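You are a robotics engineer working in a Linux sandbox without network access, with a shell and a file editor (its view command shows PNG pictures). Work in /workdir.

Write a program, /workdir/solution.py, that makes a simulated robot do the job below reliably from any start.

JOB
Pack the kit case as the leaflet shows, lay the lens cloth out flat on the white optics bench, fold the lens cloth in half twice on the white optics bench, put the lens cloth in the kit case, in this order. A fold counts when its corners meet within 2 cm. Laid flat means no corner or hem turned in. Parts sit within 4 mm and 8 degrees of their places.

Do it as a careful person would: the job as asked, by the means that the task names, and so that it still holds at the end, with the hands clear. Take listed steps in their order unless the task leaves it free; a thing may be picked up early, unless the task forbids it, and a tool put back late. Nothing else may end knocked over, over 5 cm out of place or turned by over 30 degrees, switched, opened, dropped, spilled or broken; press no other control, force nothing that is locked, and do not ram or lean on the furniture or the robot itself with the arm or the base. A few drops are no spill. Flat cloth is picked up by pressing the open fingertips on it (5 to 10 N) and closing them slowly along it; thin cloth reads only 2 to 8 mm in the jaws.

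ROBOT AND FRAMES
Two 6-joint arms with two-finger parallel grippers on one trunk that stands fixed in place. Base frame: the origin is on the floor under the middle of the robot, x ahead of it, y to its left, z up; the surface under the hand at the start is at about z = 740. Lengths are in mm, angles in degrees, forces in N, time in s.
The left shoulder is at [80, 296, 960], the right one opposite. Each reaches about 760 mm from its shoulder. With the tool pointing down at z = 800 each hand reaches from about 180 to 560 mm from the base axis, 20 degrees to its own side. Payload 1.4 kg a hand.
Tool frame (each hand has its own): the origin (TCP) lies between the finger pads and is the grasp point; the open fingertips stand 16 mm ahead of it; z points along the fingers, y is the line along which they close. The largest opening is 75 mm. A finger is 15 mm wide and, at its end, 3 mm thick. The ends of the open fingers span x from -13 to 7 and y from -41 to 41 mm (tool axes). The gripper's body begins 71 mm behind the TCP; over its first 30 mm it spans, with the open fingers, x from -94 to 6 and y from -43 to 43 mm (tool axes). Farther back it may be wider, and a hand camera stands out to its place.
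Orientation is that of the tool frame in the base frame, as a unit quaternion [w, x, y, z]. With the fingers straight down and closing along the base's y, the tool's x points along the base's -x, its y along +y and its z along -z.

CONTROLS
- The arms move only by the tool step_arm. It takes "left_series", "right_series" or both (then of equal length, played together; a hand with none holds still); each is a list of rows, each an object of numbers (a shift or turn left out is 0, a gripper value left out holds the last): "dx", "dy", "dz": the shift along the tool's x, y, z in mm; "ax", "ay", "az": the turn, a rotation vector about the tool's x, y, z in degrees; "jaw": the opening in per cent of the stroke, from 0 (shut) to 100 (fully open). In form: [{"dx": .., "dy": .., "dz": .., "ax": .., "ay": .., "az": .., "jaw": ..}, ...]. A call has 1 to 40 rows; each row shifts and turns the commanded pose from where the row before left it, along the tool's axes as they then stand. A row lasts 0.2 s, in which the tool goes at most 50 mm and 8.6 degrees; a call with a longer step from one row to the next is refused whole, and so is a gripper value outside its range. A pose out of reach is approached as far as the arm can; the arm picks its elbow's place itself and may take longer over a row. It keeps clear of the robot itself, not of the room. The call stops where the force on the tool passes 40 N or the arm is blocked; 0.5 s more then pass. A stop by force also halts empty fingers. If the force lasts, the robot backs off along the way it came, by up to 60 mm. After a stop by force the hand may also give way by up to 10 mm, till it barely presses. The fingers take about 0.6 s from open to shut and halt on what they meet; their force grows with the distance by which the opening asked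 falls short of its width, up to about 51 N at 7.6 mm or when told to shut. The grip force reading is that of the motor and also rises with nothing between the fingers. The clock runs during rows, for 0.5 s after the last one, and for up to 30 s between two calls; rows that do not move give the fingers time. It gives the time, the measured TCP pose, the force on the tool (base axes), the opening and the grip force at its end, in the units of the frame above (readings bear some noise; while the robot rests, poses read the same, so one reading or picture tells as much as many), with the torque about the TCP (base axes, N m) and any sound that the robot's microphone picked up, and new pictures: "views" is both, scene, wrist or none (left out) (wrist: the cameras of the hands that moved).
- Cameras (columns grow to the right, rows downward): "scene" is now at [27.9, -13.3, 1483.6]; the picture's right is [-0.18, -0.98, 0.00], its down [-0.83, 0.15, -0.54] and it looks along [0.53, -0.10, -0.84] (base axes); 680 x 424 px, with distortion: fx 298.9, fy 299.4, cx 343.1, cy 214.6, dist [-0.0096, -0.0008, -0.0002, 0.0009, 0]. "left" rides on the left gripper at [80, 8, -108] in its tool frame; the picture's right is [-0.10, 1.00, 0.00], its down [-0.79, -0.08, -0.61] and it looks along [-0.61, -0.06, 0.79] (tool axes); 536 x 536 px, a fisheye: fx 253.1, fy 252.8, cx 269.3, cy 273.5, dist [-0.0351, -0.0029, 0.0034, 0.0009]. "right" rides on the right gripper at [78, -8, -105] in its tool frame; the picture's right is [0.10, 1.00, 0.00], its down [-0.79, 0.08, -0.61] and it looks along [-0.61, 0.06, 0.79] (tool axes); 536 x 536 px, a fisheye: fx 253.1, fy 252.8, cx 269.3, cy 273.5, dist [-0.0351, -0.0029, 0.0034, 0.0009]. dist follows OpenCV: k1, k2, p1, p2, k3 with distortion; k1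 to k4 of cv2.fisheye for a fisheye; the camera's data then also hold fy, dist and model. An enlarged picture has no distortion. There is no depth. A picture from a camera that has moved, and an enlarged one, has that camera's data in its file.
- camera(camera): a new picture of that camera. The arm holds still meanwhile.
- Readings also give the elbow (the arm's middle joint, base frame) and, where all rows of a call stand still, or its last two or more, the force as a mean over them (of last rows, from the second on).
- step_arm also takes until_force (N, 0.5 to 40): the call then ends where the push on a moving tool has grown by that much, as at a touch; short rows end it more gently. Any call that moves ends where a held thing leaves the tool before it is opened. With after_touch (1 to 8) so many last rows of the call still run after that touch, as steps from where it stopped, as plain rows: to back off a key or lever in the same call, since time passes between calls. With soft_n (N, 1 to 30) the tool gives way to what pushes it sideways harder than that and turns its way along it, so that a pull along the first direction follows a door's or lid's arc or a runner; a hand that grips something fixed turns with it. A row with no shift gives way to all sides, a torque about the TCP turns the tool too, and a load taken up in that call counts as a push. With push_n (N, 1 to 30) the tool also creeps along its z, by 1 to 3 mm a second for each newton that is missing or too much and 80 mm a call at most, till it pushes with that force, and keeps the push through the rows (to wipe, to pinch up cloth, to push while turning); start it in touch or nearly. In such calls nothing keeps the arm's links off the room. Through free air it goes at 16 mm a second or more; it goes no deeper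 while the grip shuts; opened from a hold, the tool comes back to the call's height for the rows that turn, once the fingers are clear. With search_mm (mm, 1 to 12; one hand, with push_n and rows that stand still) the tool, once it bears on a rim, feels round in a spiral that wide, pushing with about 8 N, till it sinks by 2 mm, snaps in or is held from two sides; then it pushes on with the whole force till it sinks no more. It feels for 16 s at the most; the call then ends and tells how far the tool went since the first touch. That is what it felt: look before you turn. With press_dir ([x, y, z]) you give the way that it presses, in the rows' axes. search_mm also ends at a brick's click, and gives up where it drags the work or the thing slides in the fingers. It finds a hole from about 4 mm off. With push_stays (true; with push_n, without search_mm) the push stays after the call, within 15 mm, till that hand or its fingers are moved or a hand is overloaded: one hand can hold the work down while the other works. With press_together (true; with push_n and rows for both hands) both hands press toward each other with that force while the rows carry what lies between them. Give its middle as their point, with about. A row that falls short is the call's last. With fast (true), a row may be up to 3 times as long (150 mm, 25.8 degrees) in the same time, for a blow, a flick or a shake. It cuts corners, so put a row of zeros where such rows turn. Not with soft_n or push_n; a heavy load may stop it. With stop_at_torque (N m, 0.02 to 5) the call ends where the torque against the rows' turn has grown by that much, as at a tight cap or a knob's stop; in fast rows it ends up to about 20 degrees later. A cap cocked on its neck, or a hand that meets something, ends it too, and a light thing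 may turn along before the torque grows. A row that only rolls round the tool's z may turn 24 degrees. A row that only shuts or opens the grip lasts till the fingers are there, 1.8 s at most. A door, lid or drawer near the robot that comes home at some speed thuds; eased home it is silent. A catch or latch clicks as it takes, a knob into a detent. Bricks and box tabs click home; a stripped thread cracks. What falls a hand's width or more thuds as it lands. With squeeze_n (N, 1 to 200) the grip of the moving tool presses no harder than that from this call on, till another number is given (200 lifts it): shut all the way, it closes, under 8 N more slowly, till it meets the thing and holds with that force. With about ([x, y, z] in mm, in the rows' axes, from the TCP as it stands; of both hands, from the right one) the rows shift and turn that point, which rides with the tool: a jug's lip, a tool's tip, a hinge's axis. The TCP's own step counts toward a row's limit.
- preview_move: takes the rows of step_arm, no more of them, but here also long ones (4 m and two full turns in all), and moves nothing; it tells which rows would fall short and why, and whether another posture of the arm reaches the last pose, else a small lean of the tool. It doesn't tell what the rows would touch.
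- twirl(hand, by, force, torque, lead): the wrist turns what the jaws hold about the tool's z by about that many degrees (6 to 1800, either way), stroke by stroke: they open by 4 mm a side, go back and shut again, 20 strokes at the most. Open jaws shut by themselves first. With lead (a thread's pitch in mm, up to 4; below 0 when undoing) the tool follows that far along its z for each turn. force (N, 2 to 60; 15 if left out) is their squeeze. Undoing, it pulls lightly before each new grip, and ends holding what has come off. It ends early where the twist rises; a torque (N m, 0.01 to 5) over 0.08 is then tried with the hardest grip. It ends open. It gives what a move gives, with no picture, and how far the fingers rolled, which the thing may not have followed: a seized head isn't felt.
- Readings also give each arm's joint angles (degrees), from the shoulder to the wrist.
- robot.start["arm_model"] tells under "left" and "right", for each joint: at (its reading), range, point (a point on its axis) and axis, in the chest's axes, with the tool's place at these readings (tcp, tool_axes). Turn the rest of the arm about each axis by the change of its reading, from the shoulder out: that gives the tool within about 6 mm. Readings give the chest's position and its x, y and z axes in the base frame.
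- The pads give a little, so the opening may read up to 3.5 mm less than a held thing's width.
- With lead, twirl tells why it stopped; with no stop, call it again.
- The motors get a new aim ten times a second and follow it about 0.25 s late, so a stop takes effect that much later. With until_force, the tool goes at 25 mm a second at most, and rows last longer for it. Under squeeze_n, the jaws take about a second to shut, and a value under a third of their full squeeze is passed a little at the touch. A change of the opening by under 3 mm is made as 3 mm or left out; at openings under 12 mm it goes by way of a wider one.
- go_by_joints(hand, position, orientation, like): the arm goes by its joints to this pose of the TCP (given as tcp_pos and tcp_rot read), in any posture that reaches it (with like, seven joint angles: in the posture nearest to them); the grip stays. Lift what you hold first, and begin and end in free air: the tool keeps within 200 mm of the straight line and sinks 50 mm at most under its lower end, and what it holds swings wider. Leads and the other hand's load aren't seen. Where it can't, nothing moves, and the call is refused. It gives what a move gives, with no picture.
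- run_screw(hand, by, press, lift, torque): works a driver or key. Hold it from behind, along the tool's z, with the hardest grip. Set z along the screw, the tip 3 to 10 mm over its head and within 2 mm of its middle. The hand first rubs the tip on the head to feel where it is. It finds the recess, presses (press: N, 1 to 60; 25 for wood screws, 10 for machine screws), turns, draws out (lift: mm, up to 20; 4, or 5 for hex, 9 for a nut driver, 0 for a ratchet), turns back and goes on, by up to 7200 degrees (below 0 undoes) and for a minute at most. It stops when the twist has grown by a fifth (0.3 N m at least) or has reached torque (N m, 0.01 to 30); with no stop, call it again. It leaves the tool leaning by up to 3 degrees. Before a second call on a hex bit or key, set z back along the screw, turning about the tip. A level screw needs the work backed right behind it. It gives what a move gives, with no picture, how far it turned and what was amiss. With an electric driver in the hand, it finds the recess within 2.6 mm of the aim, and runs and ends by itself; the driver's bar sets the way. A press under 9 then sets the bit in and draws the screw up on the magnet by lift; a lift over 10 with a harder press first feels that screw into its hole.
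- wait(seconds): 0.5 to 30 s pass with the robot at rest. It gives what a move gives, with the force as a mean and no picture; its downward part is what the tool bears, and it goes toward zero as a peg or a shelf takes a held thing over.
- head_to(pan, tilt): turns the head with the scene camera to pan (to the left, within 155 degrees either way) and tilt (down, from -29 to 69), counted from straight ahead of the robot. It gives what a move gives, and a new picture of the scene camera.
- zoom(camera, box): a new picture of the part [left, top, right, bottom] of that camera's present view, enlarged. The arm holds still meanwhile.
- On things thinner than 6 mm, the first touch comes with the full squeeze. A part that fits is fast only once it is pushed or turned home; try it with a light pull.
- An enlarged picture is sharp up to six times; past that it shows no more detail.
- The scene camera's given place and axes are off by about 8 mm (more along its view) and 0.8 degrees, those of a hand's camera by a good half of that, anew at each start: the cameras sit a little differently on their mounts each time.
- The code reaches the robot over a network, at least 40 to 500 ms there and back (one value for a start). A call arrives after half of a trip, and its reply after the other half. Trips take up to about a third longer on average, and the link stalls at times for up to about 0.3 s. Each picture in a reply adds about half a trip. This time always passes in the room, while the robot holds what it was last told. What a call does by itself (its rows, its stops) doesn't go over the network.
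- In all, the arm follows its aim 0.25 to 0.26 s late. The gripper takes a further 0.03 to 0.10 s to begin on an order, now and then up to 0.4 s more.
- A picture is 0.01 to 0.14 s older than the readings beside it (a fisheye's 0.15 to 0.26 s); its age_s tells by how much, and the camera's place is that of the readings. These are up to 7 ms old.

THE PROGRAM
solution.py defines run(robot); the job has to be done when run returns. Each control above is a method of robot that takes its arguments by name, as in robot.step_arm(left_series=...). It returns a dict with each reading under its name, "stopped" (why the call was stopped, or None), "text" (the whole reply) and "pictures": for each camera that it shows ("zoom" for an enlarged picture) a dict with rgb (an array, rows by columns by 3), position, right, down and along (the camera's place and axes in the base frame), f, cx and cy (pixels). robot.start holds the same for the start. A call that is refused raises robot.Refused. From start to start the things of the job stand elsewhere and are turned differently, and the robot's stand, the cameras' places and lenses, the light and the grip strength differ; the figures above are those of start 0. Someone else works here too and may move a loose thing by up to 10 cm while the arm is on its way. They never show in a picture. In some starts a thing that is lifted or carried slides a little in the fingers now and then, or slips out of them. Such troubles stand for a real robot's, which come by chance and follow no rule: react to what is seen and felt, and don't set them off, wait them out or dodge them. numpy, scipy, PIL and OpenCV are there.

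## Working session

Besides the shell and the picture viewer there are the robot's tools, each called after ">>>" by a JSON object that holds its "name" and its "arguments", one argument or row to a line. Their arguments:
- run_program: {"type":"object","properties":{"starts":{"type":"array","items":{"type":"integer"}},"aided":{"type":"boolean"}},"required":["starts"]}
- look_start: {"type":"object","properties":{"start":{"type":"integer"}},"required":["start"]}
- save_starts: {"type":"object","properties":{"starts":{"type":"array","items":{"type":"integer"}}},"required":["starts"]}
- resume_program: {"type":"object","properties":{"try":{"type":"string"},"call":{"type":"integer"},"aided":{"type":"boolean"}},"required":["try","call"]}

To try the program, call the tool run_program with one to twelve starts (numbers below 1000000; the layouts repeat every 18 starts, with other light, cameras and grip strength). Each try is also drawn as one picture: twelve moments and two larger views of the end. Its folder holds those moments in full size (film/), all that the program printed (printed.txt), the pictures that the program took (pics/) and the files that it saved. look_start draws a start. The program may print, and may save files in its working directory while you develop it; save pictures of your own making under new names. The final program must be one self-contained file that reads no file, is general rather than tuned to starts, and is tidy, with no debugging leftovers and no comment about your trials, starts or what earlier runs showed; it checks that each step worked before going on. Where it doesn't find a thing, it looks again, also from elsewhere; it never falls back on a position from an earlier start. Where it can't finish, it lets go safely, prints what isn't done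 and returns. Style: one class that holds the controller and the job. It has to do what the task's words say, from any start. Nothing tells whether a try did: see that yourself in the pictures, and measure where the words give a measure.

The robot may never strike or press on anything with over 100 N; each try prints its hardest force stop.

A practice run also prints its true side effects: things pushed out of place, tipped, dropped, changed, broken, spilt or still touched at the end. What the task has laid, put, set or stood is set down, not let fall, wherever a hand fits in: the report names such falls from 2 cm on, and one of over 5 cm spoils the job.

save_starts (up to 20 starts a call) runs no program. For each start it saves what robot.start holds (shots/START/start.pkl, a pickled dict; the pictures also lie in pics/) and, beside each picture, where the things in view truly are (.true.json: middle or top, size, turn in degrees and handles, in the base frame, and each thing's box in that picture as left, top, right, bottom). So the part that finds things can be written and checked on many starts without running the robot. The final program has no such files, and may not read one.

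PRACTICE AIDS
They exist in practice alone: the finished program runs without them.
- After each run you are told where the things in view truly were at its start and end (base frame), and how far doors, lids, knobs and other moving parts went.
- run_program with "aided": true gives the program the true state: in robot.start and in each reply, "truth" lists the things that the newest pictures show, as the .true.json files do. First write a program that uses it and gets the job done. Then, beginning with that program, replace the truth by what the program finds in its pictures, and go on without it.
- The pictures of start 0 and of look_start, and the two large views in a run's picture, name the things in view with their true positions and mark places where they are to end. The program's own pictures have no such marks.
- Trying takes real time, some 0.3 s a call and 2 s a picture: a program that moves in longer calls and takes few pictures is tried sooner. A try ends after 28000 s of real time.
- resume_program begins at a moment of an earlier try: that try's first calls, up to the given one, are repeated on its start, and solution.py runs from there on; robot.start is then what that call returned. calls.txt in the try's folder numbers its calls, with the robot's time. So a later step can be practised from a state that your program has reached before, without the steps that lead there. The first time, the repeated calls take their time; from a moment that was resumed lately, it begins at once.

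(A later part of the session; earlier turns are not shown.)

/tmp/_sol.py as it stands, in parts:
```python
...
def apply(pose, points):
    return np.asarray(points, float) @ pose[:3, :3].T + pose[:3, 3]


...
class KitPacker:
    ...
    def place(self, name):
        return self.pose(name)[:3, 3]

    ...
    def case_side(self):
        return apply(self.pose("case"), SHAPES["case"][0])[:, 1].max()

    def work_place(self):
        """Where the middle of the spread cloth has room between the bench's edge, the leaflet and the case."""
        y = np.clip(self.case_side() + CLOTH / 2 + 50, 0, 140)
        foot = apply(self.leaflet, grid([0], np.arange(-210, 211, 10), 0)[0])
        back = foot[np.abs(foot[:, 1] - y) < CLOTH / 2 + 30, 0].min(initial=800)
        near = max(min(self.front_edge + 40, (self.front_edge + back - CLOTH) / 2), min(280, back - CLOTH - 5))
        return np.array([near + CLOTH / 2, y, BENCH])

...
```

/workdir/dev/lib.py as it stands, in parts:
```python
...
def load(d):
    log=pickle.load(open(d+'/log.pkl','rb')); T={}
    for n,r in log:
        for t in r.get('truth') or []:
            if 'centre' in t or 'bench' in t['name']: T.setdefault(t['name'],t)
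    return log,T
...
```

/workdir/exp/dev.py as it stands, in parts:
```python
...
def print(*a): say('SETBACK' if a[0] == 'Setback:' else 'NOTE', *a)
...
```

```bash
cd /workdir; cat src/30_find.py src/40_pack.py; cat dev/lib.py dev/ed.py dev/rows.py dev/sum.py
```

```text
    # ------------------------------------------------------------------ finding things

    def find_pattern(self, pattern, corner, down):
        """The pose on the bench in which a brightness pattern fits the scene best, and its correlation.

        In the thing's own frame, the pattern's rows begin at corner and follow each other along down.
        """
        shades = np.array([list(map(float, row)) for row in pattern.split()])
        rows, columns = np.indices(shades.shape).reshape(2, -1, 1) + 0.5
        cells = corner + 30 * rows * down - 30 * columns * np.array([0, 1, 0])
        shades = unit(shades.ravel() - shades.mean())
        image = blur(self.scene["rgb"].min(2), 2.5)
        best = (-1, np.array([550, 0, BENCH]), 0)
        for step, count, yaws in ((16, 20, (-20, -7, 7, 20)), (3, 6, range(-8, 9, 2))):
            _, middle, facing = best
            spots = middle + grid(np.arange(-count, count), np.arange(-2 * count, 2 * count), 0).reshape(-1, 3) * step
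            for yaw in facing + np.array(yaws):
                seen = sample(image, self.project(self.scene, spots[:, None] + cells @ turn(UP * yaw).T))
                seen -= seen.mean(1, keepdims=True)
                score = seen @ shades / np.hypot(length(seen), 8 * np.sqrt(len(cells)))
                best = max(best, (score.max(), spots[score.argmax()], yaw), key=lambda entry: entry[0])
        return frame(best[1], turn(UP * best[2])), best[0]

    def find_front_edge(self):
        """Walks from the case toward the robot till the bench's white ends."""
        case = self.place("case")
        view = self.close_up(box((150, case[0]), (case[1] + 150, case[1] + 600), (BENCH,)))
        xs = np.arange(case[0], 150, -1.0)
        pixels = self.project(view, grid(xs, case[1] + np.arange(150, 600, 5)))
        pixels = pixels[:, ~sample(coloured(view, "cloth"), pixels, 0).any(0)]
        profile = np.percentile(sample(view["rgb"].min(2), pixels), 70, axis=1)
        return xs[np.argmax(np.r_[profile[:-1] < 0.8 * np.median(profile[:80]), True])]

    def spot(self, name):
        """Places on the bench where the scene picture shows something like this part, the likeliest first."""
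        points = grid(np.arange(190, 860, 3), np.arange(-720, 720, 3), BENCH + 0.6 * HEIGHT[name])
        pixels = self.project(self.scene, points)
        like, blue, dark = (sample(coloured(self.scene, key), pixels, 0) for key in (name, "camera", "lens"))
        free = np.all([length((points - self.place(other))[..., :2]) > 28 * (other != name) for other in self.things], 0)
        like = free & (like if name in CAPS else blue | dark)
        gaudy = free & sample(self.scene["hsv"][1] > 0.3, pixels, 0) & ~like
        score = blur(like, 2.5) - 1.5 * blur(like, 10) - blur(gaudy, 10)
        peaks = (score == ndimage.maximum_filter(score, 13)) & (score > 0.12) & in_picture(self.scene, pixels)
        score += blur(blue, 5) * {"camera": 2, "lens": -1}.get(name, 0)
        spots = points[peaks][np.argsort(-score[peaks])]
        return [at_height(point, BENCH) for point in spots if not self.hidden(self.scene, point)]

    def find_part(self, name):
        """Looks for a part that stands on the bench, and checks its outline in an enlarged picture."""
        for spot in self.spot(name)[:4]:
            view = self.close_up(spot + box((-50, 50), (-50, 50), (0, 50)))
            trials = []
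            for yaw in (0, 30, 60) if name == "camera" else (0,):
                self.put(name, frame(spot, turn(UP * yaw)), [5, 5, 0, 0, 0, 15 * (name == "camera")])
                before = self.belief()
                trials.append((self.observe(view, [name], 3).get(name, 0), self.belief()))
                self.restore(before)
            share, belief = max(trials, key=lambda trial: trial[0])
            if share > 0.76:
                self.restore(belief)
                return True
        self.things.pop(name, None)
        return False

    def find_case(self):
        case, _ = self.find_pattern(CASE_PRINT, np.array([178, 135, 30]), np.array([-1, 0, 0]))
        view = self.close_up(apply(case, 1.25 * SHAPES["case"][0]))
        if "case" in self.things and self.observe(view, ["case"]).get("case", 0) > 0.7:
            return True
        self.put("case", case, [6, 6, 0, 0, 0, 3])
        return self.observe(view, ["case"], 4).get("case", 0) > 0.6

    def look_for(self, *names):
        """Finds the leaflet, the case and these parts, turning the head elsewhere if need be."""
        self.park(SIDE)
        missing = ["case", *names]
        for aside in (0, -250, 250, -100):
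            self.face([480, aside, BENCH])
            leaflet, fit = self.find_pattern(LEAFLET_PRINT, 298 * LEAFLET_SLOPE + [0, 210, 0], -LEAFLET_SLOPE)
            if fit > 0.6:
                self.leaflet = leaflet
            if self.leaflet is not None and self.find_case():
                missing = [name for name in missing if name != "case" and not self.find_part(name)]
            if not missing:
                return
        raise Setback("not found: " + ", ".join(missing))

    def survey(self):
        """Finds all things and learns the errors of both arms."""
        self.look_for(*PARTS)
        for hand in SIDE:
            self.park(set(SIDE) - {hand})
            self.calibrate(hand)
        self.look_for()
        self.front_edge = self.find_front_edge()

    def calibrate(self, hand):
        """Shows a hand's camera the things from several poses, from which the filter learns the arm's errors."""
        side = SIDE[hand]
        middle = np.mean([self.place(name) for name in self.things], 0)
        middle[0] = min(middle[0], self.leaflet[0, 3] - 80, 480)
        bearing = heading(middle - SHOULDER * [1, side, 1])
        known = 0
        for back, height, swing, tilt, roll in ((110, 900, 0, 10, 0), (130, 870, 40, 20, 0), (60, 870, -20, 25, 12),
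                                                (150, 850, 10, 0, -12), (50, 920, 45, 15, 10)):
            yaw = bearing + side * swing
            pose = frame(at_height(middle - back * toward(yaw), height), tool_axes(yaw, tilt, roll))
            while slack(hand, pose) < 20 and pose[0, 3] > 250:
                pose = shifted(pose, -10 * toward(bearing))
            view = self.view(self.travel({hand: [pose]}, rest=1, views="wrist"), hand)
            before = self.belief()
            shares = self.observe(view, starts=6 if known < 2 else 2)
            if known or sum(shares.get(name, 0) > 0.7 for name in self.things) >= min(3, len(self.things)):
                known += 1
            else:
                self.restore(before)
        if known < 2:
            raise Setback("the %s hand's camera did not recognise the things" % hand)

    # ------------------------------------------------------------------ packing the parts

    TILTS = (12, 22, 32, 42)

    def seat(self, name):
        base, place = SEATS[name]
        return self.pose(base) @ frame(place)

    def holding(self, name, goal):
        """The pose of the hand that holds a part when the part is at the goal."""
        return goal @ inverse(self.pose(name)) @ self.pose(self.things[name][0])

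    def ease(self, hand, pose, body, ignore):
        """How comfortably a hand gets down to this pose; below 0 it cannot."""
        leeway = min(self.leeway(hand, pose), self.leeway(hand, shifted(pose, 60 * UP)))
        if leeway < 0:
            return -1
        room = min(self.clearance(apply(pose, body) + lift * UP, ignore) for lift in (0, 25, 60))
        swing = abs(wrap(heading(pose[:3, 1]) - 90 - np.degrees(joints(hand, pose)[0])))
        return -1 if room < 1 else 100 + min(leeway, 30) + 4 * min(room, 12) - 0.3 * swing

    def best_turn(self, hand, name, in_hand, goal):
        """The goal, turned as the part's symmetry allows so that it suits the hand best, and how well it does."""
        body, ignore = self.hand_points(hand, WIDTH[name] + 14), (name, "case", SEATS[name][0])
        goals = [goal @ frame(axes=turn(UP * yaw)) for yaw in range(0, 360, 90 if name == "camera" else 15)]
        scores = [self.ease(hand, option @ inverse(in_hand), body, ignore) for option in goals]
        return goals[np.argmax(scores)], max(scores)

    def choose_grasp(self, hand, name, goal):
        """The tool pose in which to grasp a standing part so that it can be set down at the goal, or None."""
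        part = self.pose(name)
        body = self.hand_points(hand, WIDTH[name] + 22)
        options = []
        for yaw in heading(part[:3, 0]) + np.arange(0, 360, 90 if name == "camera" else 15):
            for tilt in self.TILTS:
                axes = tool_axes(yaw, tilt)
                position = part[:3, 3] - axes @ [-2, 0, 8]
                position[2] = part[2, 3] + (3 if name in CAPS else 25) - (axes @ [7, 0, 16])[2]
                if slack(hand, frame(position, axes)) > -19:
                    options.append((self.ease(hand, frame(position, axes), body, (name,)), frame(position, axes), tilt))
        options = sorted((option for option in options if option[0] > 0), key=lambda option: -option[0])
        best, best_score = None, 0
        for wanted in self.TILTS:
            for score, grasp, tilt in [option for option in options if option[2] == wanted][:1]:
                at_goal = self.best_turn(hand, name, inverse(grasp) @ part, goal)[1]
                if at_goal > 0 and score + at_goal - 0.7 * tilt > best_score:
                    best, best_score = grasp, score + at_goal - 0.7 * tilt
        return best

    def route(self, hand, target, body, ignore, floor):
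        """Poses on the straight way to the target, each as low as the things below it and the floor allow."""
        start = self.pose(hand)
        count = int(max(length(np.array(gap(start, target))) / [25, 8])) + 2
        poses = [blend(start, target, share) for share in np.linspace(0, 1, count)]
        heights = []
        for pose in poses:
            points, z = apply(pose, body) - pose[2, 3] * UP, floor
            while self.clearance(points + z * UP, ignore) < 20 and z < floor + 75:
                z += 5
            heights.append(z)
        heights = ndimage.maximum_filter1d(heights, 3)
        poses = [frame(at_height(pose[:3, 3], z), pose[:3, :3]) for pose, z in zip(poses, heights)]
        for pose in poses[1:-1]:
            while pose[0, 3] > 300 and (self.clearance(apply(pose, body), self.things) < 15 or slack(hand, pose) < -17):
                pose[0, 3] -= 10
        return poses + [target]

    def pick(self, hand, name, grasp):
        """Grasps a standing part, watching it with the hand's camera on the way down."""
        offset, wide = inverse(self.pose(name)) @ grasp, WIDTH[name] + 22
        hover = shifted(grasp, 60 * UP)
        way = self.route(hand, hover, self.hand_points(hand, wide), (), max(hover[2, 3], min(self.place(hand)[2], 880)))
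        for lift in (60, 32, 0):
            target = shifted(self.pose(name) @ offset, lift * UP)
            if lift == 60:
                reply = self.travel({hand: way}, jaw=wide, rest=1, views="wrist")
            else:
                reply = self.travel({hand: [target]}, pace=10, relative=lift == 0, rest=1, views="wrist")
            self.doubt(name, [0.7, 0.7, 0, 0, 0, 0])
            if self.observe(self.view(reply, hand), starts=2 * (lift == 60)).get(name, 0) < 0.5:
                raise Setback("the %s is not where it was" % name)
        if self.place(hand)[2] - target[2, 3] > 5:
            raise Setback("the hand did not get down to the " + name)
        self.grip([hand], WIDTH[name] + 12, WIDTH[name] + 4, 0, 0, squeeze_n=30)
        if abs(self.opening(hand) - WIDTH[name] + 1.5) > 4:
            raise Setback("the %s was not grasped squarely" % name)
        in_hand = inverse(self.pose(hand)) @ self.pose(name)
        in_hand[:3, :3], in_hand[1, 3] = offset[:3, :3].T, 0
        self.put(name, self.pose(hand) @ in_hand, [1.5, 1, 2, 1.5, 1.5, 0.5], hand)
        reply = self.rise([hand], self.place(hand)[2] + 15, pace=8, rest=1, views="wrist")
        self.observe(self.view(reply, hand), starts=2)
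        self.check_hold(hand, name)

    def check_hold(self, hand, name):
        if self.opening(hand) < WIDTH[name] - 4.5:
            raise Setback("the %s slipped in the fingers" % name)

    def carry(self, hand, name, goal):
        """Carries a part, low over the bench, to a goal pose."""
        in_hand = inverse(self.pose(hand)) @ self.pose(name)
        load = apply(in_hand, np.r_[ring(20, 0), ring(10, 0), ring(20, HEIGHT[name])])
        body = np.r_[self.hand_points(hand, WIDTH[name]), load]
        floor = self.place(hand)[2] - self.place(name)[2] + BENCH + 14
        self.travel({hand: self.route(hand, self.holding(name, goal), body, (name,), floor)}, pace=26)
        self.check_hold(hand, name)

    def inspect_hold(self, hand, name):
        """Sees from two sides how a part sits in the fingers, and that the case is where it was."""
        for spread in (1, 6):
            self.doubt(name, spread * np.array([1, 1, 1.5, 1.5, 1.5, 0.3]))
            views = self.picture(hand), self.close_up(self.place(name) + box((-70, 70), (-120, 120), (-30, 50)))
            near, far = (self.observe(view, starts=2 * spread) for view in views)
            self.check_hold(hand, name)
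            if min(near.get(name, 0), far.get(name, 1), max(near.get("case", 0), far.get("case", 0))) > 0.6:
                return
        raise Setback("the %s or the case is not as expected" % name)

    def touch_down(self, hand, name, goal):
        """Lowers a held part to a pose. Friction bends the way alike each time, so a miss is aimed off."""
        pose, bias = self.holding(name, goal), np.zeros(3)
        for _ in range(5):
            self.go(hand, shifted(pose, bias + 11 * UP), shifted(pose, bias - UP), pace=4)
            self.check_hold(hand, name)
            miss = (self.place(name) - goal[:3, 3]) * [1, 1, 0]
            if length(miss) < 0.8:
                break
            bias -= 0.7 * miss

    def release(self, hand, name, pose, parent=None):
        self.grip([hand], WIDTH[name] + 4, WIDTH[name] + 14)
        self.put(name, pose, [1.5, 1.5, 1.5, 2, 2, 2] if parent else [2, 2, 0, 0, 0, 3], parent)
        self.rise([hand], self.place(hand)[2] + 55, pace=12)

    def insert(self, hand, name):
        """Brings a held part over its seat, lowers it in and lets go."""
        goal = self.best_turn(hand, name, inverse(self.pose(hand)) @ self.pose(name), self.seat(name))[0]
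        turned, depth = inverse(self.seat(name)) @ goal, DEPTH[name]
        self.carry(hand, name, shifted(goal, (depth + 22) * UP))
        for attempt in range(6):
            self.inspect_hold(hand, name)
            goal = self.seat(name) @ turned
            self.touch_down(hand, name, shifted(goal, depth * UP + 1.3 * (attempt > 1) * toward(90 * attempt)))
            foot = (inverse(self.pose(hand)) @ self.pose(name))[:3, 3]
            home = shifted(self.pose(hand), (goal[2, 3] - self.place(name)[2]) * UP)
            if name in CAPS:
                self.listen(name, self.press({hand: shifted(home, 2 * UP)}, foot, [9, 9, 1]))
                break
            self.go(hand, shifted(home, (depth - 12) * UP), pace=3, relative=True)
            if self.place(name)[2] - goal[2, 3] < depth - 6:
                self.go(hand, home, pace=4, relative=True)
                self.press({hand: home}, foot, [3, 0.5])
                break
            self.travel({hand: [shifted(home, (depth + 16) * UP)]}, pace=6)
        else:
            raise Setback("the %s did not go in" % name)
        self.check_hold(hand, name)
        self.release(hand, name, goal, SEATS[name][0])

    def listen(self, cap, reply):
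        if any(sound in str(reply.get("heard")) for sound in ("snap", "click")):
            self.clicked.add(cap)

    def press_home(self, name, forces, aside=(0, 0, 0)):
        """Presses on a part's top with shut fingertips, harder and harder, till it clicks."""
        hand, tip = "right", np.array([4, 0, 16])
        top = apply(self.pose(name), HEIGHT[name] * UP) + aside
        for tilt in (10, 15, 20, 25, 30):
            axes = tool_axes(heading(top - SHOULDER * [1, -1, 1]), tilt)
            pose = frame(top - axes @ tip, axes)
            if self.leeway(hand, pose) > 20:
                break
        self.travel({hand: [shifted(pose, 35 * UP)]}, jaw=0, rest=2)
        self.travel({hand: [shifted(pose, 6 * UP)]}, pace=8, relative=True)
        for force in forces:
            reply = self.press({hand: pose}, tip, [force], rest=1)
            self.listen(name, reply)
            if reply["stopped"] or name in self.clicked:
                break
        if self.aim_known[hand]:
            self.press({hand: pose}, tip, [force / 2, 0])
        self.rise([hand], top[2] + 55, pace=12)

    def misfit(self, name):
        """How far a part is seen to be from its seat, in mm."""
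        self.doubt(name, [1, 1, 1, 2, 2, 1])
        seat = self.seat(name)[:3, 3]
        axes = tool_axes(heading(seat - SHOULDER * [1, -1, 1]), 22)
        reply = self.travel({"right": [frame(at_height(seat, BENCH + 135), axes)]}, jaw=70, rest=1, views="wrist")
        views = self.view(reply, "right"), self.close_up(seat + box((-70, 70), (-110, 110), (0, 50)))
        if max([self.observe(view, starts=2).get(name, 0) for view in views]) < 0.6:
            return np.inf
        offset = inverse(self.seat(name)) @ self.pose(name)
        return length(apply(offset, HEIGHT[name] * UP) - HEIGHT[name] * UP)

    def free_spot(self, name):
        """A place on the bench for a part, in easy reach of both hands."""
        spots = grid(np.arange(self.front_edge + 50, 500, 20), np.arange(-100, 101, 20)).reshape(-1, 3)
        return max(spots, key=lambda p: min(self.clearance(p[None], (name,)), 70) - 0.1 * length(p[:2] - [380, -20]))

    def set_down(self, hand, name, spot):
        """Stands a held part on the bench."""
        goal = self.best_turn(hand, name, inverse(self.pose(hand)) @ self.pose(name), spot)[0]
        self.carry(hand, name, shifted(goal, 14 * UP))
        self.go(hand, self.holding(name, shifted(goal, -3 * UP)), pace=4)
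        self.release(hand, name, goal)

    def fetch(self, name):
        """Takes a part into the right hand; the left hand first brings it within reach if need be."""
        grasp = self.choose_grasp("right", name, self.seat(name))
        if grasp is None:
            spot = frame(self.free_spot(name), turn(UP * 40))
            grasp = self.choose_grasp("left", name, spot)
            if grasp is None:
                raise Setback("no hand can grasp the " + name)
            self.park(["right"])
            self.pick("left", name, grasp)
            self.set_down("left", name, spot)
            self.look_for(name)
            grasp = self.choose_grasp("right", name, self.seat(name))
            if grasp is None:
                raise Setback("the right hand cannot grasp the " + name)
        self.pick("right", name, grasp)

    def pack(self, name):
        """Gets one part into its seat and sees that it is there."""
        if name not in self.things:
            self.look_for(name)
        self.at_work = name
        if length(self.place(name) - self.seat(name)[:3, 3]) > 7:
            self.fetch(name)
            self.insert("right", name)
        misfit = self.misfit(name)
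        for attempt in range(4):
            if misfit > 8 or misfit < 3 and (name in self.clicked or name not in CAPS):
                break
            forces = (3, 10, 15, 20, 24, 27) if name in CAPS else (3, 8)
            self.press_home(name, forces, 5 * (attempt > 0) * toward(120 * attempt))
            misfit = self.misfit(name)
        if misfit > 3 and name not in self.clicked:
            raise Setback("the %s is not in its seat" % name)

import glob, pickle, os, time, sys
os.environ['OMP_NUM_THREADS']=os.environ['OPENBLAS_NUM_THREADS']='1'
_src=''.join(open(f).read() for f in sorted(glob.glob('/workdir/src/[0-9]*.py')))
open('/tmp/_sol.py','w').write(_src)
exec(compile(_src,'/tmp/_sol.py','exec'))
np.set_printoptions(precision=1,suppress=True,linewidth=170)
TN={'case':'kit case','camera':'vision camera','lens':'camera lens','dust cap':'dust cap','lens cap':'lens cap'}
def load(d):
    log=pickle.load(open(d+'/log.pkl','rb')); T={}
    for n,r in log:
        for t in r.get('truth') or []:
            if 'centre' in t or 'bench' in t['name']: T.setdefault(t['name'],t)
    return log,T
class Fake:
    Refused=ValueError
    def __init__(s,start): s.start=start; s.next=None
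    def any(s): return s.next
def feed(k,r): k.robot.next=r; k.call('any')
def overlay(k,view,names=None,z=2):
    names=names or list(k.things)+list(SIDE)
    im=cv2.resize(view['rgb'],None,fx=z,fy=z,interpolation=cv2.INTER_CUBIC)
    o,P,_,_=k.outline(view,names,k.mean)
    for i,n in enumerate(names):
        for u in k.project(view,apply(k.pose(n),P[o==i])): cv2.circle(im,(int(((u[0]+.5)*z-.5)*16),int(((u[1]+.5)*z-.5)*16)),14,(0,255,0),-1,cv2.LINE_AA,4)
    return im
def show(ims,cols=3,out='/workdir/dev/m.png'):
    H=max(i.shape[0] for i in ims);W=max(i.shape[1] for i in ims); cols=min(cols,len(ims))
    M=np.zeros((H*((len(ims)+cols-1)//cols),W*cols,3),np.uint8)
    for j,i in enumerate(ims): M[j//cols*H:,j%cols*W:][:i.shape[0],:i.shape[1]]=i if i.ndim==3 else i[...,None]
    cv2.imwrite(out,M[...,::-1])
def whisk(k,view,names=None,z=2,gain=8,reach=4):
    names=names or list(k.things)+list(SIDE)
    im=cv2.resize(view['rgb'],None,fx=z,fy=z,interpolation=cv2.INTER_CUBIC)
    o,P,D,K=k.outline(view,names,k.mean); px=lambda u:tuple(int(((c+.5)*z-.5)*16) for c in u)
    for i,n in enumerate(names):
        if not (o==i).any(): continue
        u=k.project(view,apply(k.pose(n),P[o==i])); nn=unit(k.project(view,apply(k.pose(n),P[o==i]+.1*D[o==i]))-u)[:,::-1]*[1,-1]
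        off,ok=k.find_edges(view,u,nn,K[o==i],np.full(len(u),float(reach)))
        for a,b,c,d in zip(u,nn,off,ok):
            if d: cv2.line(im,px(a),px(a+b*c*gain),(0,255,0),1,cv2.LINE_AA,4)
            else: cv2.circle(im,px(a),18,(0,0,255),-1,cv2.LINE_AA,4)
    return im
def L(run): return pickle.load(open(glob.glob('/workdir/runs/'+run+'/log.pkl')[0],'rb'))
def at(log,n):
    """controller as it was right after call n returned (before any observe)"""
    k=KitPacker.__new__(KitPacker); k.robot=Fake(None); k.__dict__.update(pickle.loads(log[n-1]['state']))
    k.reply=[e['r'] for e in log[:n] if 'left_tcp_pos' in e['r']][-1]; feed(k,log[n]['r'])
    sc=[e['r'] for e in log[:n+1] if e['r'].get('pictures',{}).get('scene')]
    if sc: k.scene=k.view(sc[-1],'scene')
    p=log[n]['r'].get('pictures',{})
    return k,[k.view(log[n]['r'],'scene' if c=='zoom' else c,c) for c in p]
def truth(log,n,name):
    for e in log[n::-1]:
        for t in e['r'].get('truth') or []:
            if t['name']==TN.get(name,name) and 'centre' in t: return t
def crop(k,v,im,name,z,half=110):
    u=(k.project(v,apply(k.pose(name),UP*HEIGHT[name]/2))*z).astype(int); return cv2.getRectSubPix(im,(2*half,2*half),(float(u[0]),float(u[1])))
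def sub(f,*pairs):
    p='/workdir/src/'+f if not f.startswith('/') else f; s=open(p).read()
    for a,b in zip(pairs[::2],pairs[1::2]):
        assert s.count(a)==1,(s.count(a),a[:80]); s=s.replace(a,b)
    open(p,'w').write(s)
def meth(f,name,new):
    """replace a whole def (method or function) by new text"""
    import re
    p='/workdir/src/'+f if not f.startswith('/') else f; s=open(p).read()
    m=re.search(r'^( *)(@staticmethod\n *)?def %s\('%name,s,re.M); ind=m.group(1)
    e=re.compile(r'\n\n+(?= {0,%d}\S)'%len(ind)).search(s,m.end())
    end=e.start() if e else len(s.rstrip('\n'))
    s=s[:m.start()]+new.strip('\n')+s[end:] if new.strip() else s[:m.start()]+s[e.end() if e else len(s):]
    open(p,'w').write(s)
import glob
def S(*pairs):
    """replace unique text in whichever src file has it"""
    for a,b in zip(pairs[::2],pairs[1::2]):
        fs=[f for f in glob.glob('/workdir/src/[0-9]*.py') if a in open(f).read()]; assert len(fs)==1,(fs,a[:80]); sub(fs[0],a,b)
def M(name,new):
    fs=[f for f in glob.glob('/workdir/src/[0-9]*.py') if 'def %s('%name in open(f).read()]; assert len(fs)==1,(fs,name); meth(fs[0],name,new)
import sys,glob,cv2,numpy as np
# rows.py width cols run:first:last ... (square-ish crops)
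w=int(sys.argv[1]); cols=int(sys.argv[2]); tiles=[]
for a in sys.argv[3:]:
    r,*s=a.split(':'); fs=sorted(glob.glob('/workdir/runs/%s/c[0-9]*.png'%r.replace('_','_start')))
    if s: fs=fs[int(s[0] or 0):int(s[1]) if len(s)>1 and s[1] else None]
    for i,f in enumerate(fs):
        im=cv2.resize(cv2.imread(f),(w,w*424//680),interpolation=cv2.INTER_AREA)
        if i==0: cv2.putText(im,'s'+r.split('_')[1],(2,im.shape[0]-5),0,.6,(0,0,255),2)
        tiles.append(im)
    while len(tiles)%cols: tiles.append(tiles[-1]*0)
cv2.imwrite('/workdir/dev/m.png',np.vstack([np.hstack(tiles[i:i+cols]) for i in range(0,len(tiles),cols)]))
import sys,glob,re
for d in sorted(glob.glob('/workdir/runs/%s*'%sys.argv[1]),key=lambda d:int(d.split('start')[1])):
    o=[];n=0
    for l in open(d+'/out.txt'):
        m=re.match(r'(\d+) ',l)
        if m: n=int(m.group(1))
        m=re.match(r'CLOTH (\d+) open (\S+)',l)
        if m: o.append('%s:%d'%(m.group(1),100*float(m.group(2))))
        if l.startswith('NOTE folds'): o[-1]+={'None':'x'}.get(l.split()[2],'F'+l.split()[2])
        if l.startswith('SETB'):
            t=l[17:].strip().replace('the move was stopped: ','').replace('the ','')[:34]
            if not o or t not in o[-1]: o.append('[%d %s]'%(n,t))
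        if 'Error' in l and 'raise' not in l: o.append(l.strip()[:60])
    print(d.split('_')[-1],' '.join(o))
```

```bash
cd /workdir; python3 dev/sum.py 056; python3 dev/rows.py 200 8 056_0:0:4 056_1:0:4 056_4:0:4 056_5:0:4 056_6:0:4 056_9:0:4 056_10:0:4 056_12:0:4 056_13:0:4 056_15:0:4 056_16:0:4 056_17:0:4
```

```text
start0 102:20x [120 fingers did not get hold of cloth] 125:21x 140:32 153:31 172:32 185:30 204:28 217:38 231:65x [232 out of reach] 237:65x [238 out of reach] 245:65x [246 out of reach] 249:65x [250 out of reach] 257:65x [258 out of reach] 261:65x [262 out of reach] 265:65x [266 out of reach]
start1 [41 lens is not where it was] 95:21x 104:38 108:38 121:38 135:89x 156:99F0 168:99F0 [187 fingers did not get hold of cloth] 194:98F0 207:52F1 221:28F2 235:28F2
start4 [82 lens cap is not where it was] 113:19x [131 fingers did not get hold of cloth] 136:19x 145:40 158:42 172:88x 187:94x 208:98F0 215:98F0 [228 cloth slipped out of fingers] 236:12x [254 fingers did not get hold of cloth] [260 cloth is not in sight]
start5 101:20x [119 fingers did not get hold of cloth] 124:21x 133:43 137:43 [143 out of reach] [145 stopped in row 1 (left hand): arm ] 151:45x 160:38 173:45 186:39 190:39 204:93x [211 stopped in row 2 (left hand): held] 221:97x 236:94x 251:85x 266:74x 281:75x 296:71x 311:71x 326:76x SystemError: enough
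start6 102:21x 111:33 124:28 137:46 150:46 163:50 177:94x 198:95x 207:37 221:90x [222 out of reach]
start9 109:22x 118:44 132:75x 153:97x 162:56 175:44 188:57 202:67x 217:98x 238:100x [239 out of reach] 244:100x [245 out of reach] 250:100x [251 out of reach] 258:100x [259 out of reach] 262:100x [263 out of reach] 266:100x [267 out of reach]
start10 96:21x 105:24 118:45 131:64 145:84x 166:98F0 178:99F0 197:50F1 211:27x 220:23 233:34 246:37 265:36 278:39 291:44 304:47 318:69x SystemError: enough
start12 114:21x [132 fingers did not get hold of cloth] 137:21x 152:36 165:41 178:43 191:28 204:37 217:53 230:53 [230 no two neighbouring corners were f] 238:54x 247:49 251:54 264:50 283:43 296:46 309:51 322:47 SystemError: enough
start13 [100 dust cap is not where it was] 157:28x 166:46 179:38 192:40 205:45 225:76x 240:90x 261:88x [269 cloth slipped out of fingers] [270 stopped in row 23 (right hand): he] 278:39x [296 fingers did not get hold of cloth] 301:40x 310:51 324:40x SystemError: enough
start15 92:19x [110 stopped in row 20 (left hand): hel] 113:18x [131 fingers did not get hold of cloth] 136:18x 145:40 158:52 172:79x 193:97F0 200:98F0 213:51F1 227:26x 236:28 261:43 280:41 294:65x 303:41 322:42 SystemError: enough
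start16 109:20x 118:26 131:35 144:53 158:67x 179:97F0 186:98x 195:52 208:48 221:51 234:37 247:46 260:48 274:98x [275 stopped in row 17 (left hand): arm] 278:98x [279 stopped in row 17 (left hand): arm] 282:98x [283 stopped in row 17 (left hand): arm] 286:98x [287 out of reach] 296:98x [297 out of reach] 300:98x [301 out of reach] 306:98x [307 out of reach]
start17 112:22x 121:40 134:37 [140 out of reach] [141 stopped in row 1 (left hand): arm ] [143 out of reach] [144 stopped in row 1 (left hand): arm ] [146 out of reach] [147 stopped in row 1 (left hand): arm ]
```

View /workdir/dev/m.png

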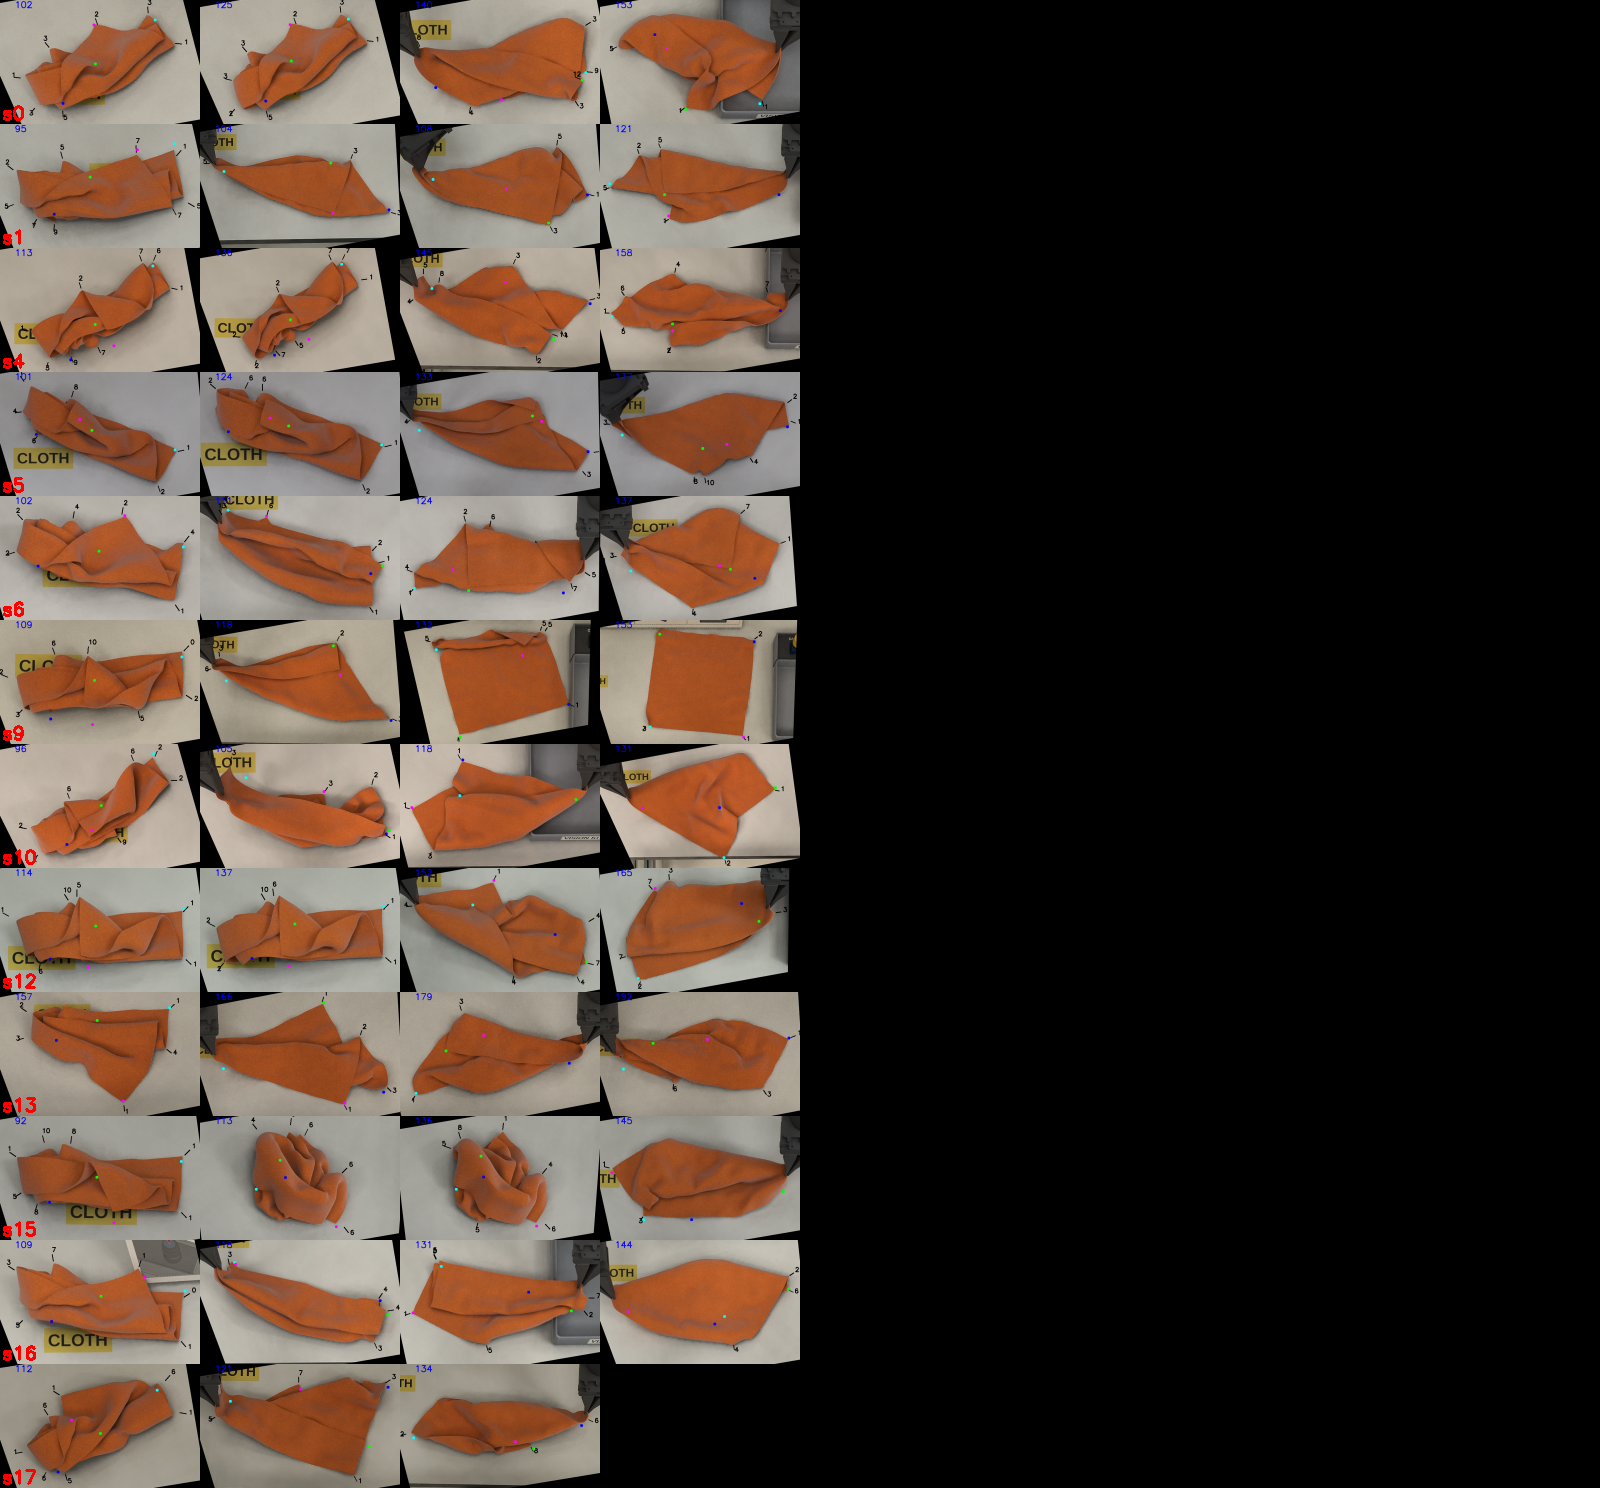

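```bash
cd /workdir; ls -t exp | head -8; ls -d runs/* | tail -9; cat exp/e29.py exp/e30.py exp/e34.py 2>/dev/null | cut -c1-220 | head -70
cat > dev/a1.py <<'E'
exec(open('/workdir/dev/lib.py').read())
for r in sorted(glob.glob('/workdir/runs/056_*'))+sorted(glob.glob('/workdir/runs/047_start[23478]'))+glob.glob('/workdir/runs/047_start11'):
    l=pickle.load(open(r+'/log.pkl','rb')); k=KitPacker.__new__(KitPacker); k.__dict__.update(pickle.loads(l[60]['state']))
    f=apply(k.leaflet,[[0,210,0],[0,-210,0]])[:,:2].round().astype(int).tolist()
    print(r.split('/')[-1],'edge',k.front_edge,'case_side %.0f'%k.case_side(),'case',k.place('case')[:2].round(),'foot',f,'place',k.work_place()[:2].round())
E
python3 dev/a1.py
```

```text
e34.py
dev.py
e33.py
e32.py
full.py
e31.py
e30.py
e29.py
runs/056_start9
runs/057_start4
runs/058_start4
runs/059_start4
runs/060_start4
runs/061_start10
runs/062_start10
runs/063_start0
runs/064_start4
film('lead','let_go')
def main(k):
    k.resume('048_start2',127)
    k.lay(); k.look_at_cloth()
def rep(s,e): say('SETBACK',e); raise e
Dev.report=rep
_c=Dev.count_folds; N=[0]
def cf(s,v,sh):
    r=_c(s,v,sh); say('NOTE folds',r); N[0]+=r is None
    if N[0]>2: raise SystemError('enough')
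    return r
Dev.count_folds=cf
def main(k):
    k.resume('048_start2',134)
    k.put_cloth_away()
stepwise(); 
def main(k):
    run,n=variant(('056_start0',102),('056_start4',113)); k.resume(run,n); limit(n+15)
    v=k.look_at_cloth(); 
    k.take_two_corners(v)
056_start0 edge 245.60296314652595 case_side -100 case [ 443. -210.] foot [[642, 363], [606, -55]] place [426.  95.]
056_start1 edge 300.9920138330113 case_side -240 case [ 503. -352.] foot [[634, 283], [670, -135]] place [472.   0.]
056_start10 edge 257.28251139792513 case_side -89 case [ 459. -201.] foot [[667, 303], [645, -117]] place [442. 106.]
056_start12 edge 307.6247093458907 case_side -242 case [ 508. -353.] foot [[712, 147], [720, -273]] place [493.   0.]
056_start13 edge 225.48722817191947 case_side -290 case [ 405. -400.] foot [[574, 157], [610, -261]] place [424.   0.]
056_start15 edge 214.1818872426029 case_side -366 case [ 390. -477.] foot [[610, 35], [618, -385]] place [425.   0.]
056_start16 edge 306.29621169131724 case_side -151 case [ 509. -263.] foot [[609, 289], [645, -129]] place [461.  44.]
056_start17 edge 270.1786170766093 case_side -313 case [ 463. -426.] foot [[698, 159], [632, -255]] place [455.   0.]
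056_start4 edge 262.8668073621059 case_side -155 case [ 456. -267.] foot [[671, 310], [679, -110]] place [448.  40.]
056_start5 edge 234.41762561730604 case_side -300 case [ 432. -411.] foot [[650, 163], [642, -257]] place [425.   0.]
056_start6 edge 247.3766388895533 case_side -344 case [ 445. -455.] foot [[654, 91], [676, -329]] place [432.   0.]
056_start9 edge 275.9820869177142 case_side -204 case [ 450. -316.] foot [[642, 303], [650, -117]] place [460.   0.]
047_start2 edge 258.02244738401856 case_side -287 case [ 460. -399.] foot [[670, 31], [692, -389]] place [443.   0.]
047_start3 edge 254.01215056057544 case_side -291 case [ 450. -402.] foot [[647, 130], [625, -290]] place [439.   0.]
047_start7 edge 286.72560656476395 case_side -127 case [ 495. -240.] foot [[701, 345], [693, -75]] place [472.  68.]
047_start8 edge 229.08996269010356 case_side -347 case [ 403. -457.] foot [[613, 40], [621, -380]] place [425.   0.]
047_start11 edge 269.0548017828297 case_side -196 case [ 462. -307.] foot [[677, 187], [685, -233]] place [454.   0.]
```

```bash
cd /workdir; cat exp/e31.py exp/e32.py | cut -c1-230; grep -E "^(15[6-9]|16[0-4]) " runs/056_start10/out.txt | cut -c1-120; grep -E "^(13[89]|14[0-3]) " runs/056_start10/out.txt | cut -c1-120
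```

```text
def main(k):
    k.resume('054_start2',185)
    for step in (k.fold_once,k.fold_again,k.stow):
        v=k.look_at_cloth(); sh=k.sheet(v); say('NOTE folds',k.count_folds(v,sh)); step(v,sh)
    v=k.look_at_cloth(); sh=k.sheet(v); say('NOTE folds',k.count_folds(v,sh),k.in_tray(v))
def lay2(k,extra,zend,yawend):
    place=k.work_place(); far=place[0]+CLOTH/2; w=length(k.tip('left')-k.tip('right')); start=max(far-345,245)
    def both(*way): return {h:[(np.array([x,place[1]+s*wd/2,BENCH+z]),-s*yaw) for x,z,wd,yaw in way] for h,s in SIDE.items()}
    k.lead({h:[(k.tip(h)+50*UP,k.yaw(h))] for h in SIDE})
    k.lead(both((far-200,170,w,90),(far-220,330,w,90),(start+30,320,w,90),(start,292,w+extra,90)),rest=3)
    k.lead(both((start+100,255,w+extra,90),(far-50,max(40,zend),w+extra,yawend)),pace=22)
    k.lead(both((far-30,zend,w+extra/3,yawend)),pace=12)
def main(k):
    k.resume('020_start4',247); k.front_edge=258
    m=variant('short','long','low','high')
    v=k.look_at_cloth(); k.take_near_corners(k.sheet(v))
    if m=='long': k.call('wait',seconds=20)
    if m=='low': lay2(k,0,8,90)
    if m=='high': lay2(k,0,45,90)
    for h in SIDE: k.w(h,'held',50)
    k.grip(SIDE,8,16,24,32,40)
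    for h in SIDE: k.w(h,'open',50)
    k.rise(SIDE,BENCH+110,pace=15)
    k.look_at_cloth()
156 t343/582 l [311.  241.9 757.1] yaw -89 tilt 3 F [0 0 9] op 47.7    
157 t347/593 l [327.5 242.3 758.2] yaw -89 tilt 3 F [-1  0  2] op 2.2 squee=200   
158 t348/596 l [326.4 245.1 805.2] yaw -89 tilt 6 F [ 0 -1 -2] op 2.2    
158 t348/596 r [334.7 -33.8 806.4] yaw -270 tilt 6 F [0 0 0] op 1.9    
159 t352/604 l [ 265.2  248.1 1073.5] yaw -86 tilt 35 F [ 0 -1  0] op 2.2    
159 t352/604 r [ 273.8  -39.7 1073.4] yaw 87 tilt 31 F [-1  2  1] op 1.9    
160 t354/608 l [ 231.8  251.  1045. ] yaw -87 tilt 38 F [ 1 -3  1] op 2.2    
160 t354/608 r [ 246.3  -39.9 1047. ] yaw -269 tilt 33 F [0 2 0] op 1.9    
161 t359/618 l [535.5 248.5 796.2] yaw -71 tilt 7 F [-2  0  0] op 2.2    
161 t359/618 r [538.  -40.1 797.8] yaw 71 tilt 18 F [-4 -1  0] op 1.9    
162 t360/622 l [567.5 244.9 765.4] yaw -61 tilt 7 F [-3  0  1] op 2.2    
162 t360/622 r [566.7 -38.  766.9] yaw 61 tilt 22 F [1 1 1] op 1.9    
163 t363/626 l [596.4 267.2 813.7] yaw -61 tilt 7 F [-5  1 -1] op 36.2    
163 t363/626 r [592.6 -62.9 798.5] yaw 61 tilt 23 F [ 3  2 -1] op 36.3    
164 t366/628 l [250.  519.4 979.4] yaw 30 tilt 0 F [ 0 -1  1] op 36.2    
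164 t366/628 r [ 249.2 -519.5  976. ] yaw -30 tilt 6 F [ 0  1 -2] op 36.3    
138 t307/521 l [ 268.   244.3 1074.1] yaw -3 tilt 37 F [ 0 -2  1] op 1.9    
138 t307/521 r [ 274.1  -33.9 1077.1] yaw 88 tilt 31 F [-2  2 -1] op 1.6    
139 t309/525 l [ 237.8  244.2 1048. ] yaw -3 tilt 34 F [ 0 -2  0] op 1.9    
139 t309/525 r [ 249.9  -35.  1048. ] yaw -269 tilt 34 F [1 2 0] op 1.6    
140 t314/535 l [536.3 240.1 798.9] yaw -0 tilt 7 F [-3  0  0] op 1.9    
140 t314/535 r [537.3 -33.1 796.6] yaw 71 tilt 18 F [-5 -1 -1] op 1.6    
141 t315/539 l [546.7 239.7 765.5] yaw 0 tilt 6 F [-2  0  1] op 1.9    
141 t315/539 r [547.6 -29.2 765.4] yaw 61 tilt 17 F [-5 -2  1] op 1.6    
142 t318/545 l [572.9 262.3 802.7] yaw -0 tilt 6 F [4 0 0] op 35.8    
142 t318/545 r [574.7 -60.  801.5] yaw 61 tilt 20 F [-4 -2  0] op 35.7    
143 t322/548 l [248.6 517.9 977. ] yaw 30 tilt 1 F [1 0 0] op 35.8    
143 t322/548 r [ 248.8 -517.4  975.3] yaw -30 tilt 6 F [ 0 -1 -1] op 35.7    
```

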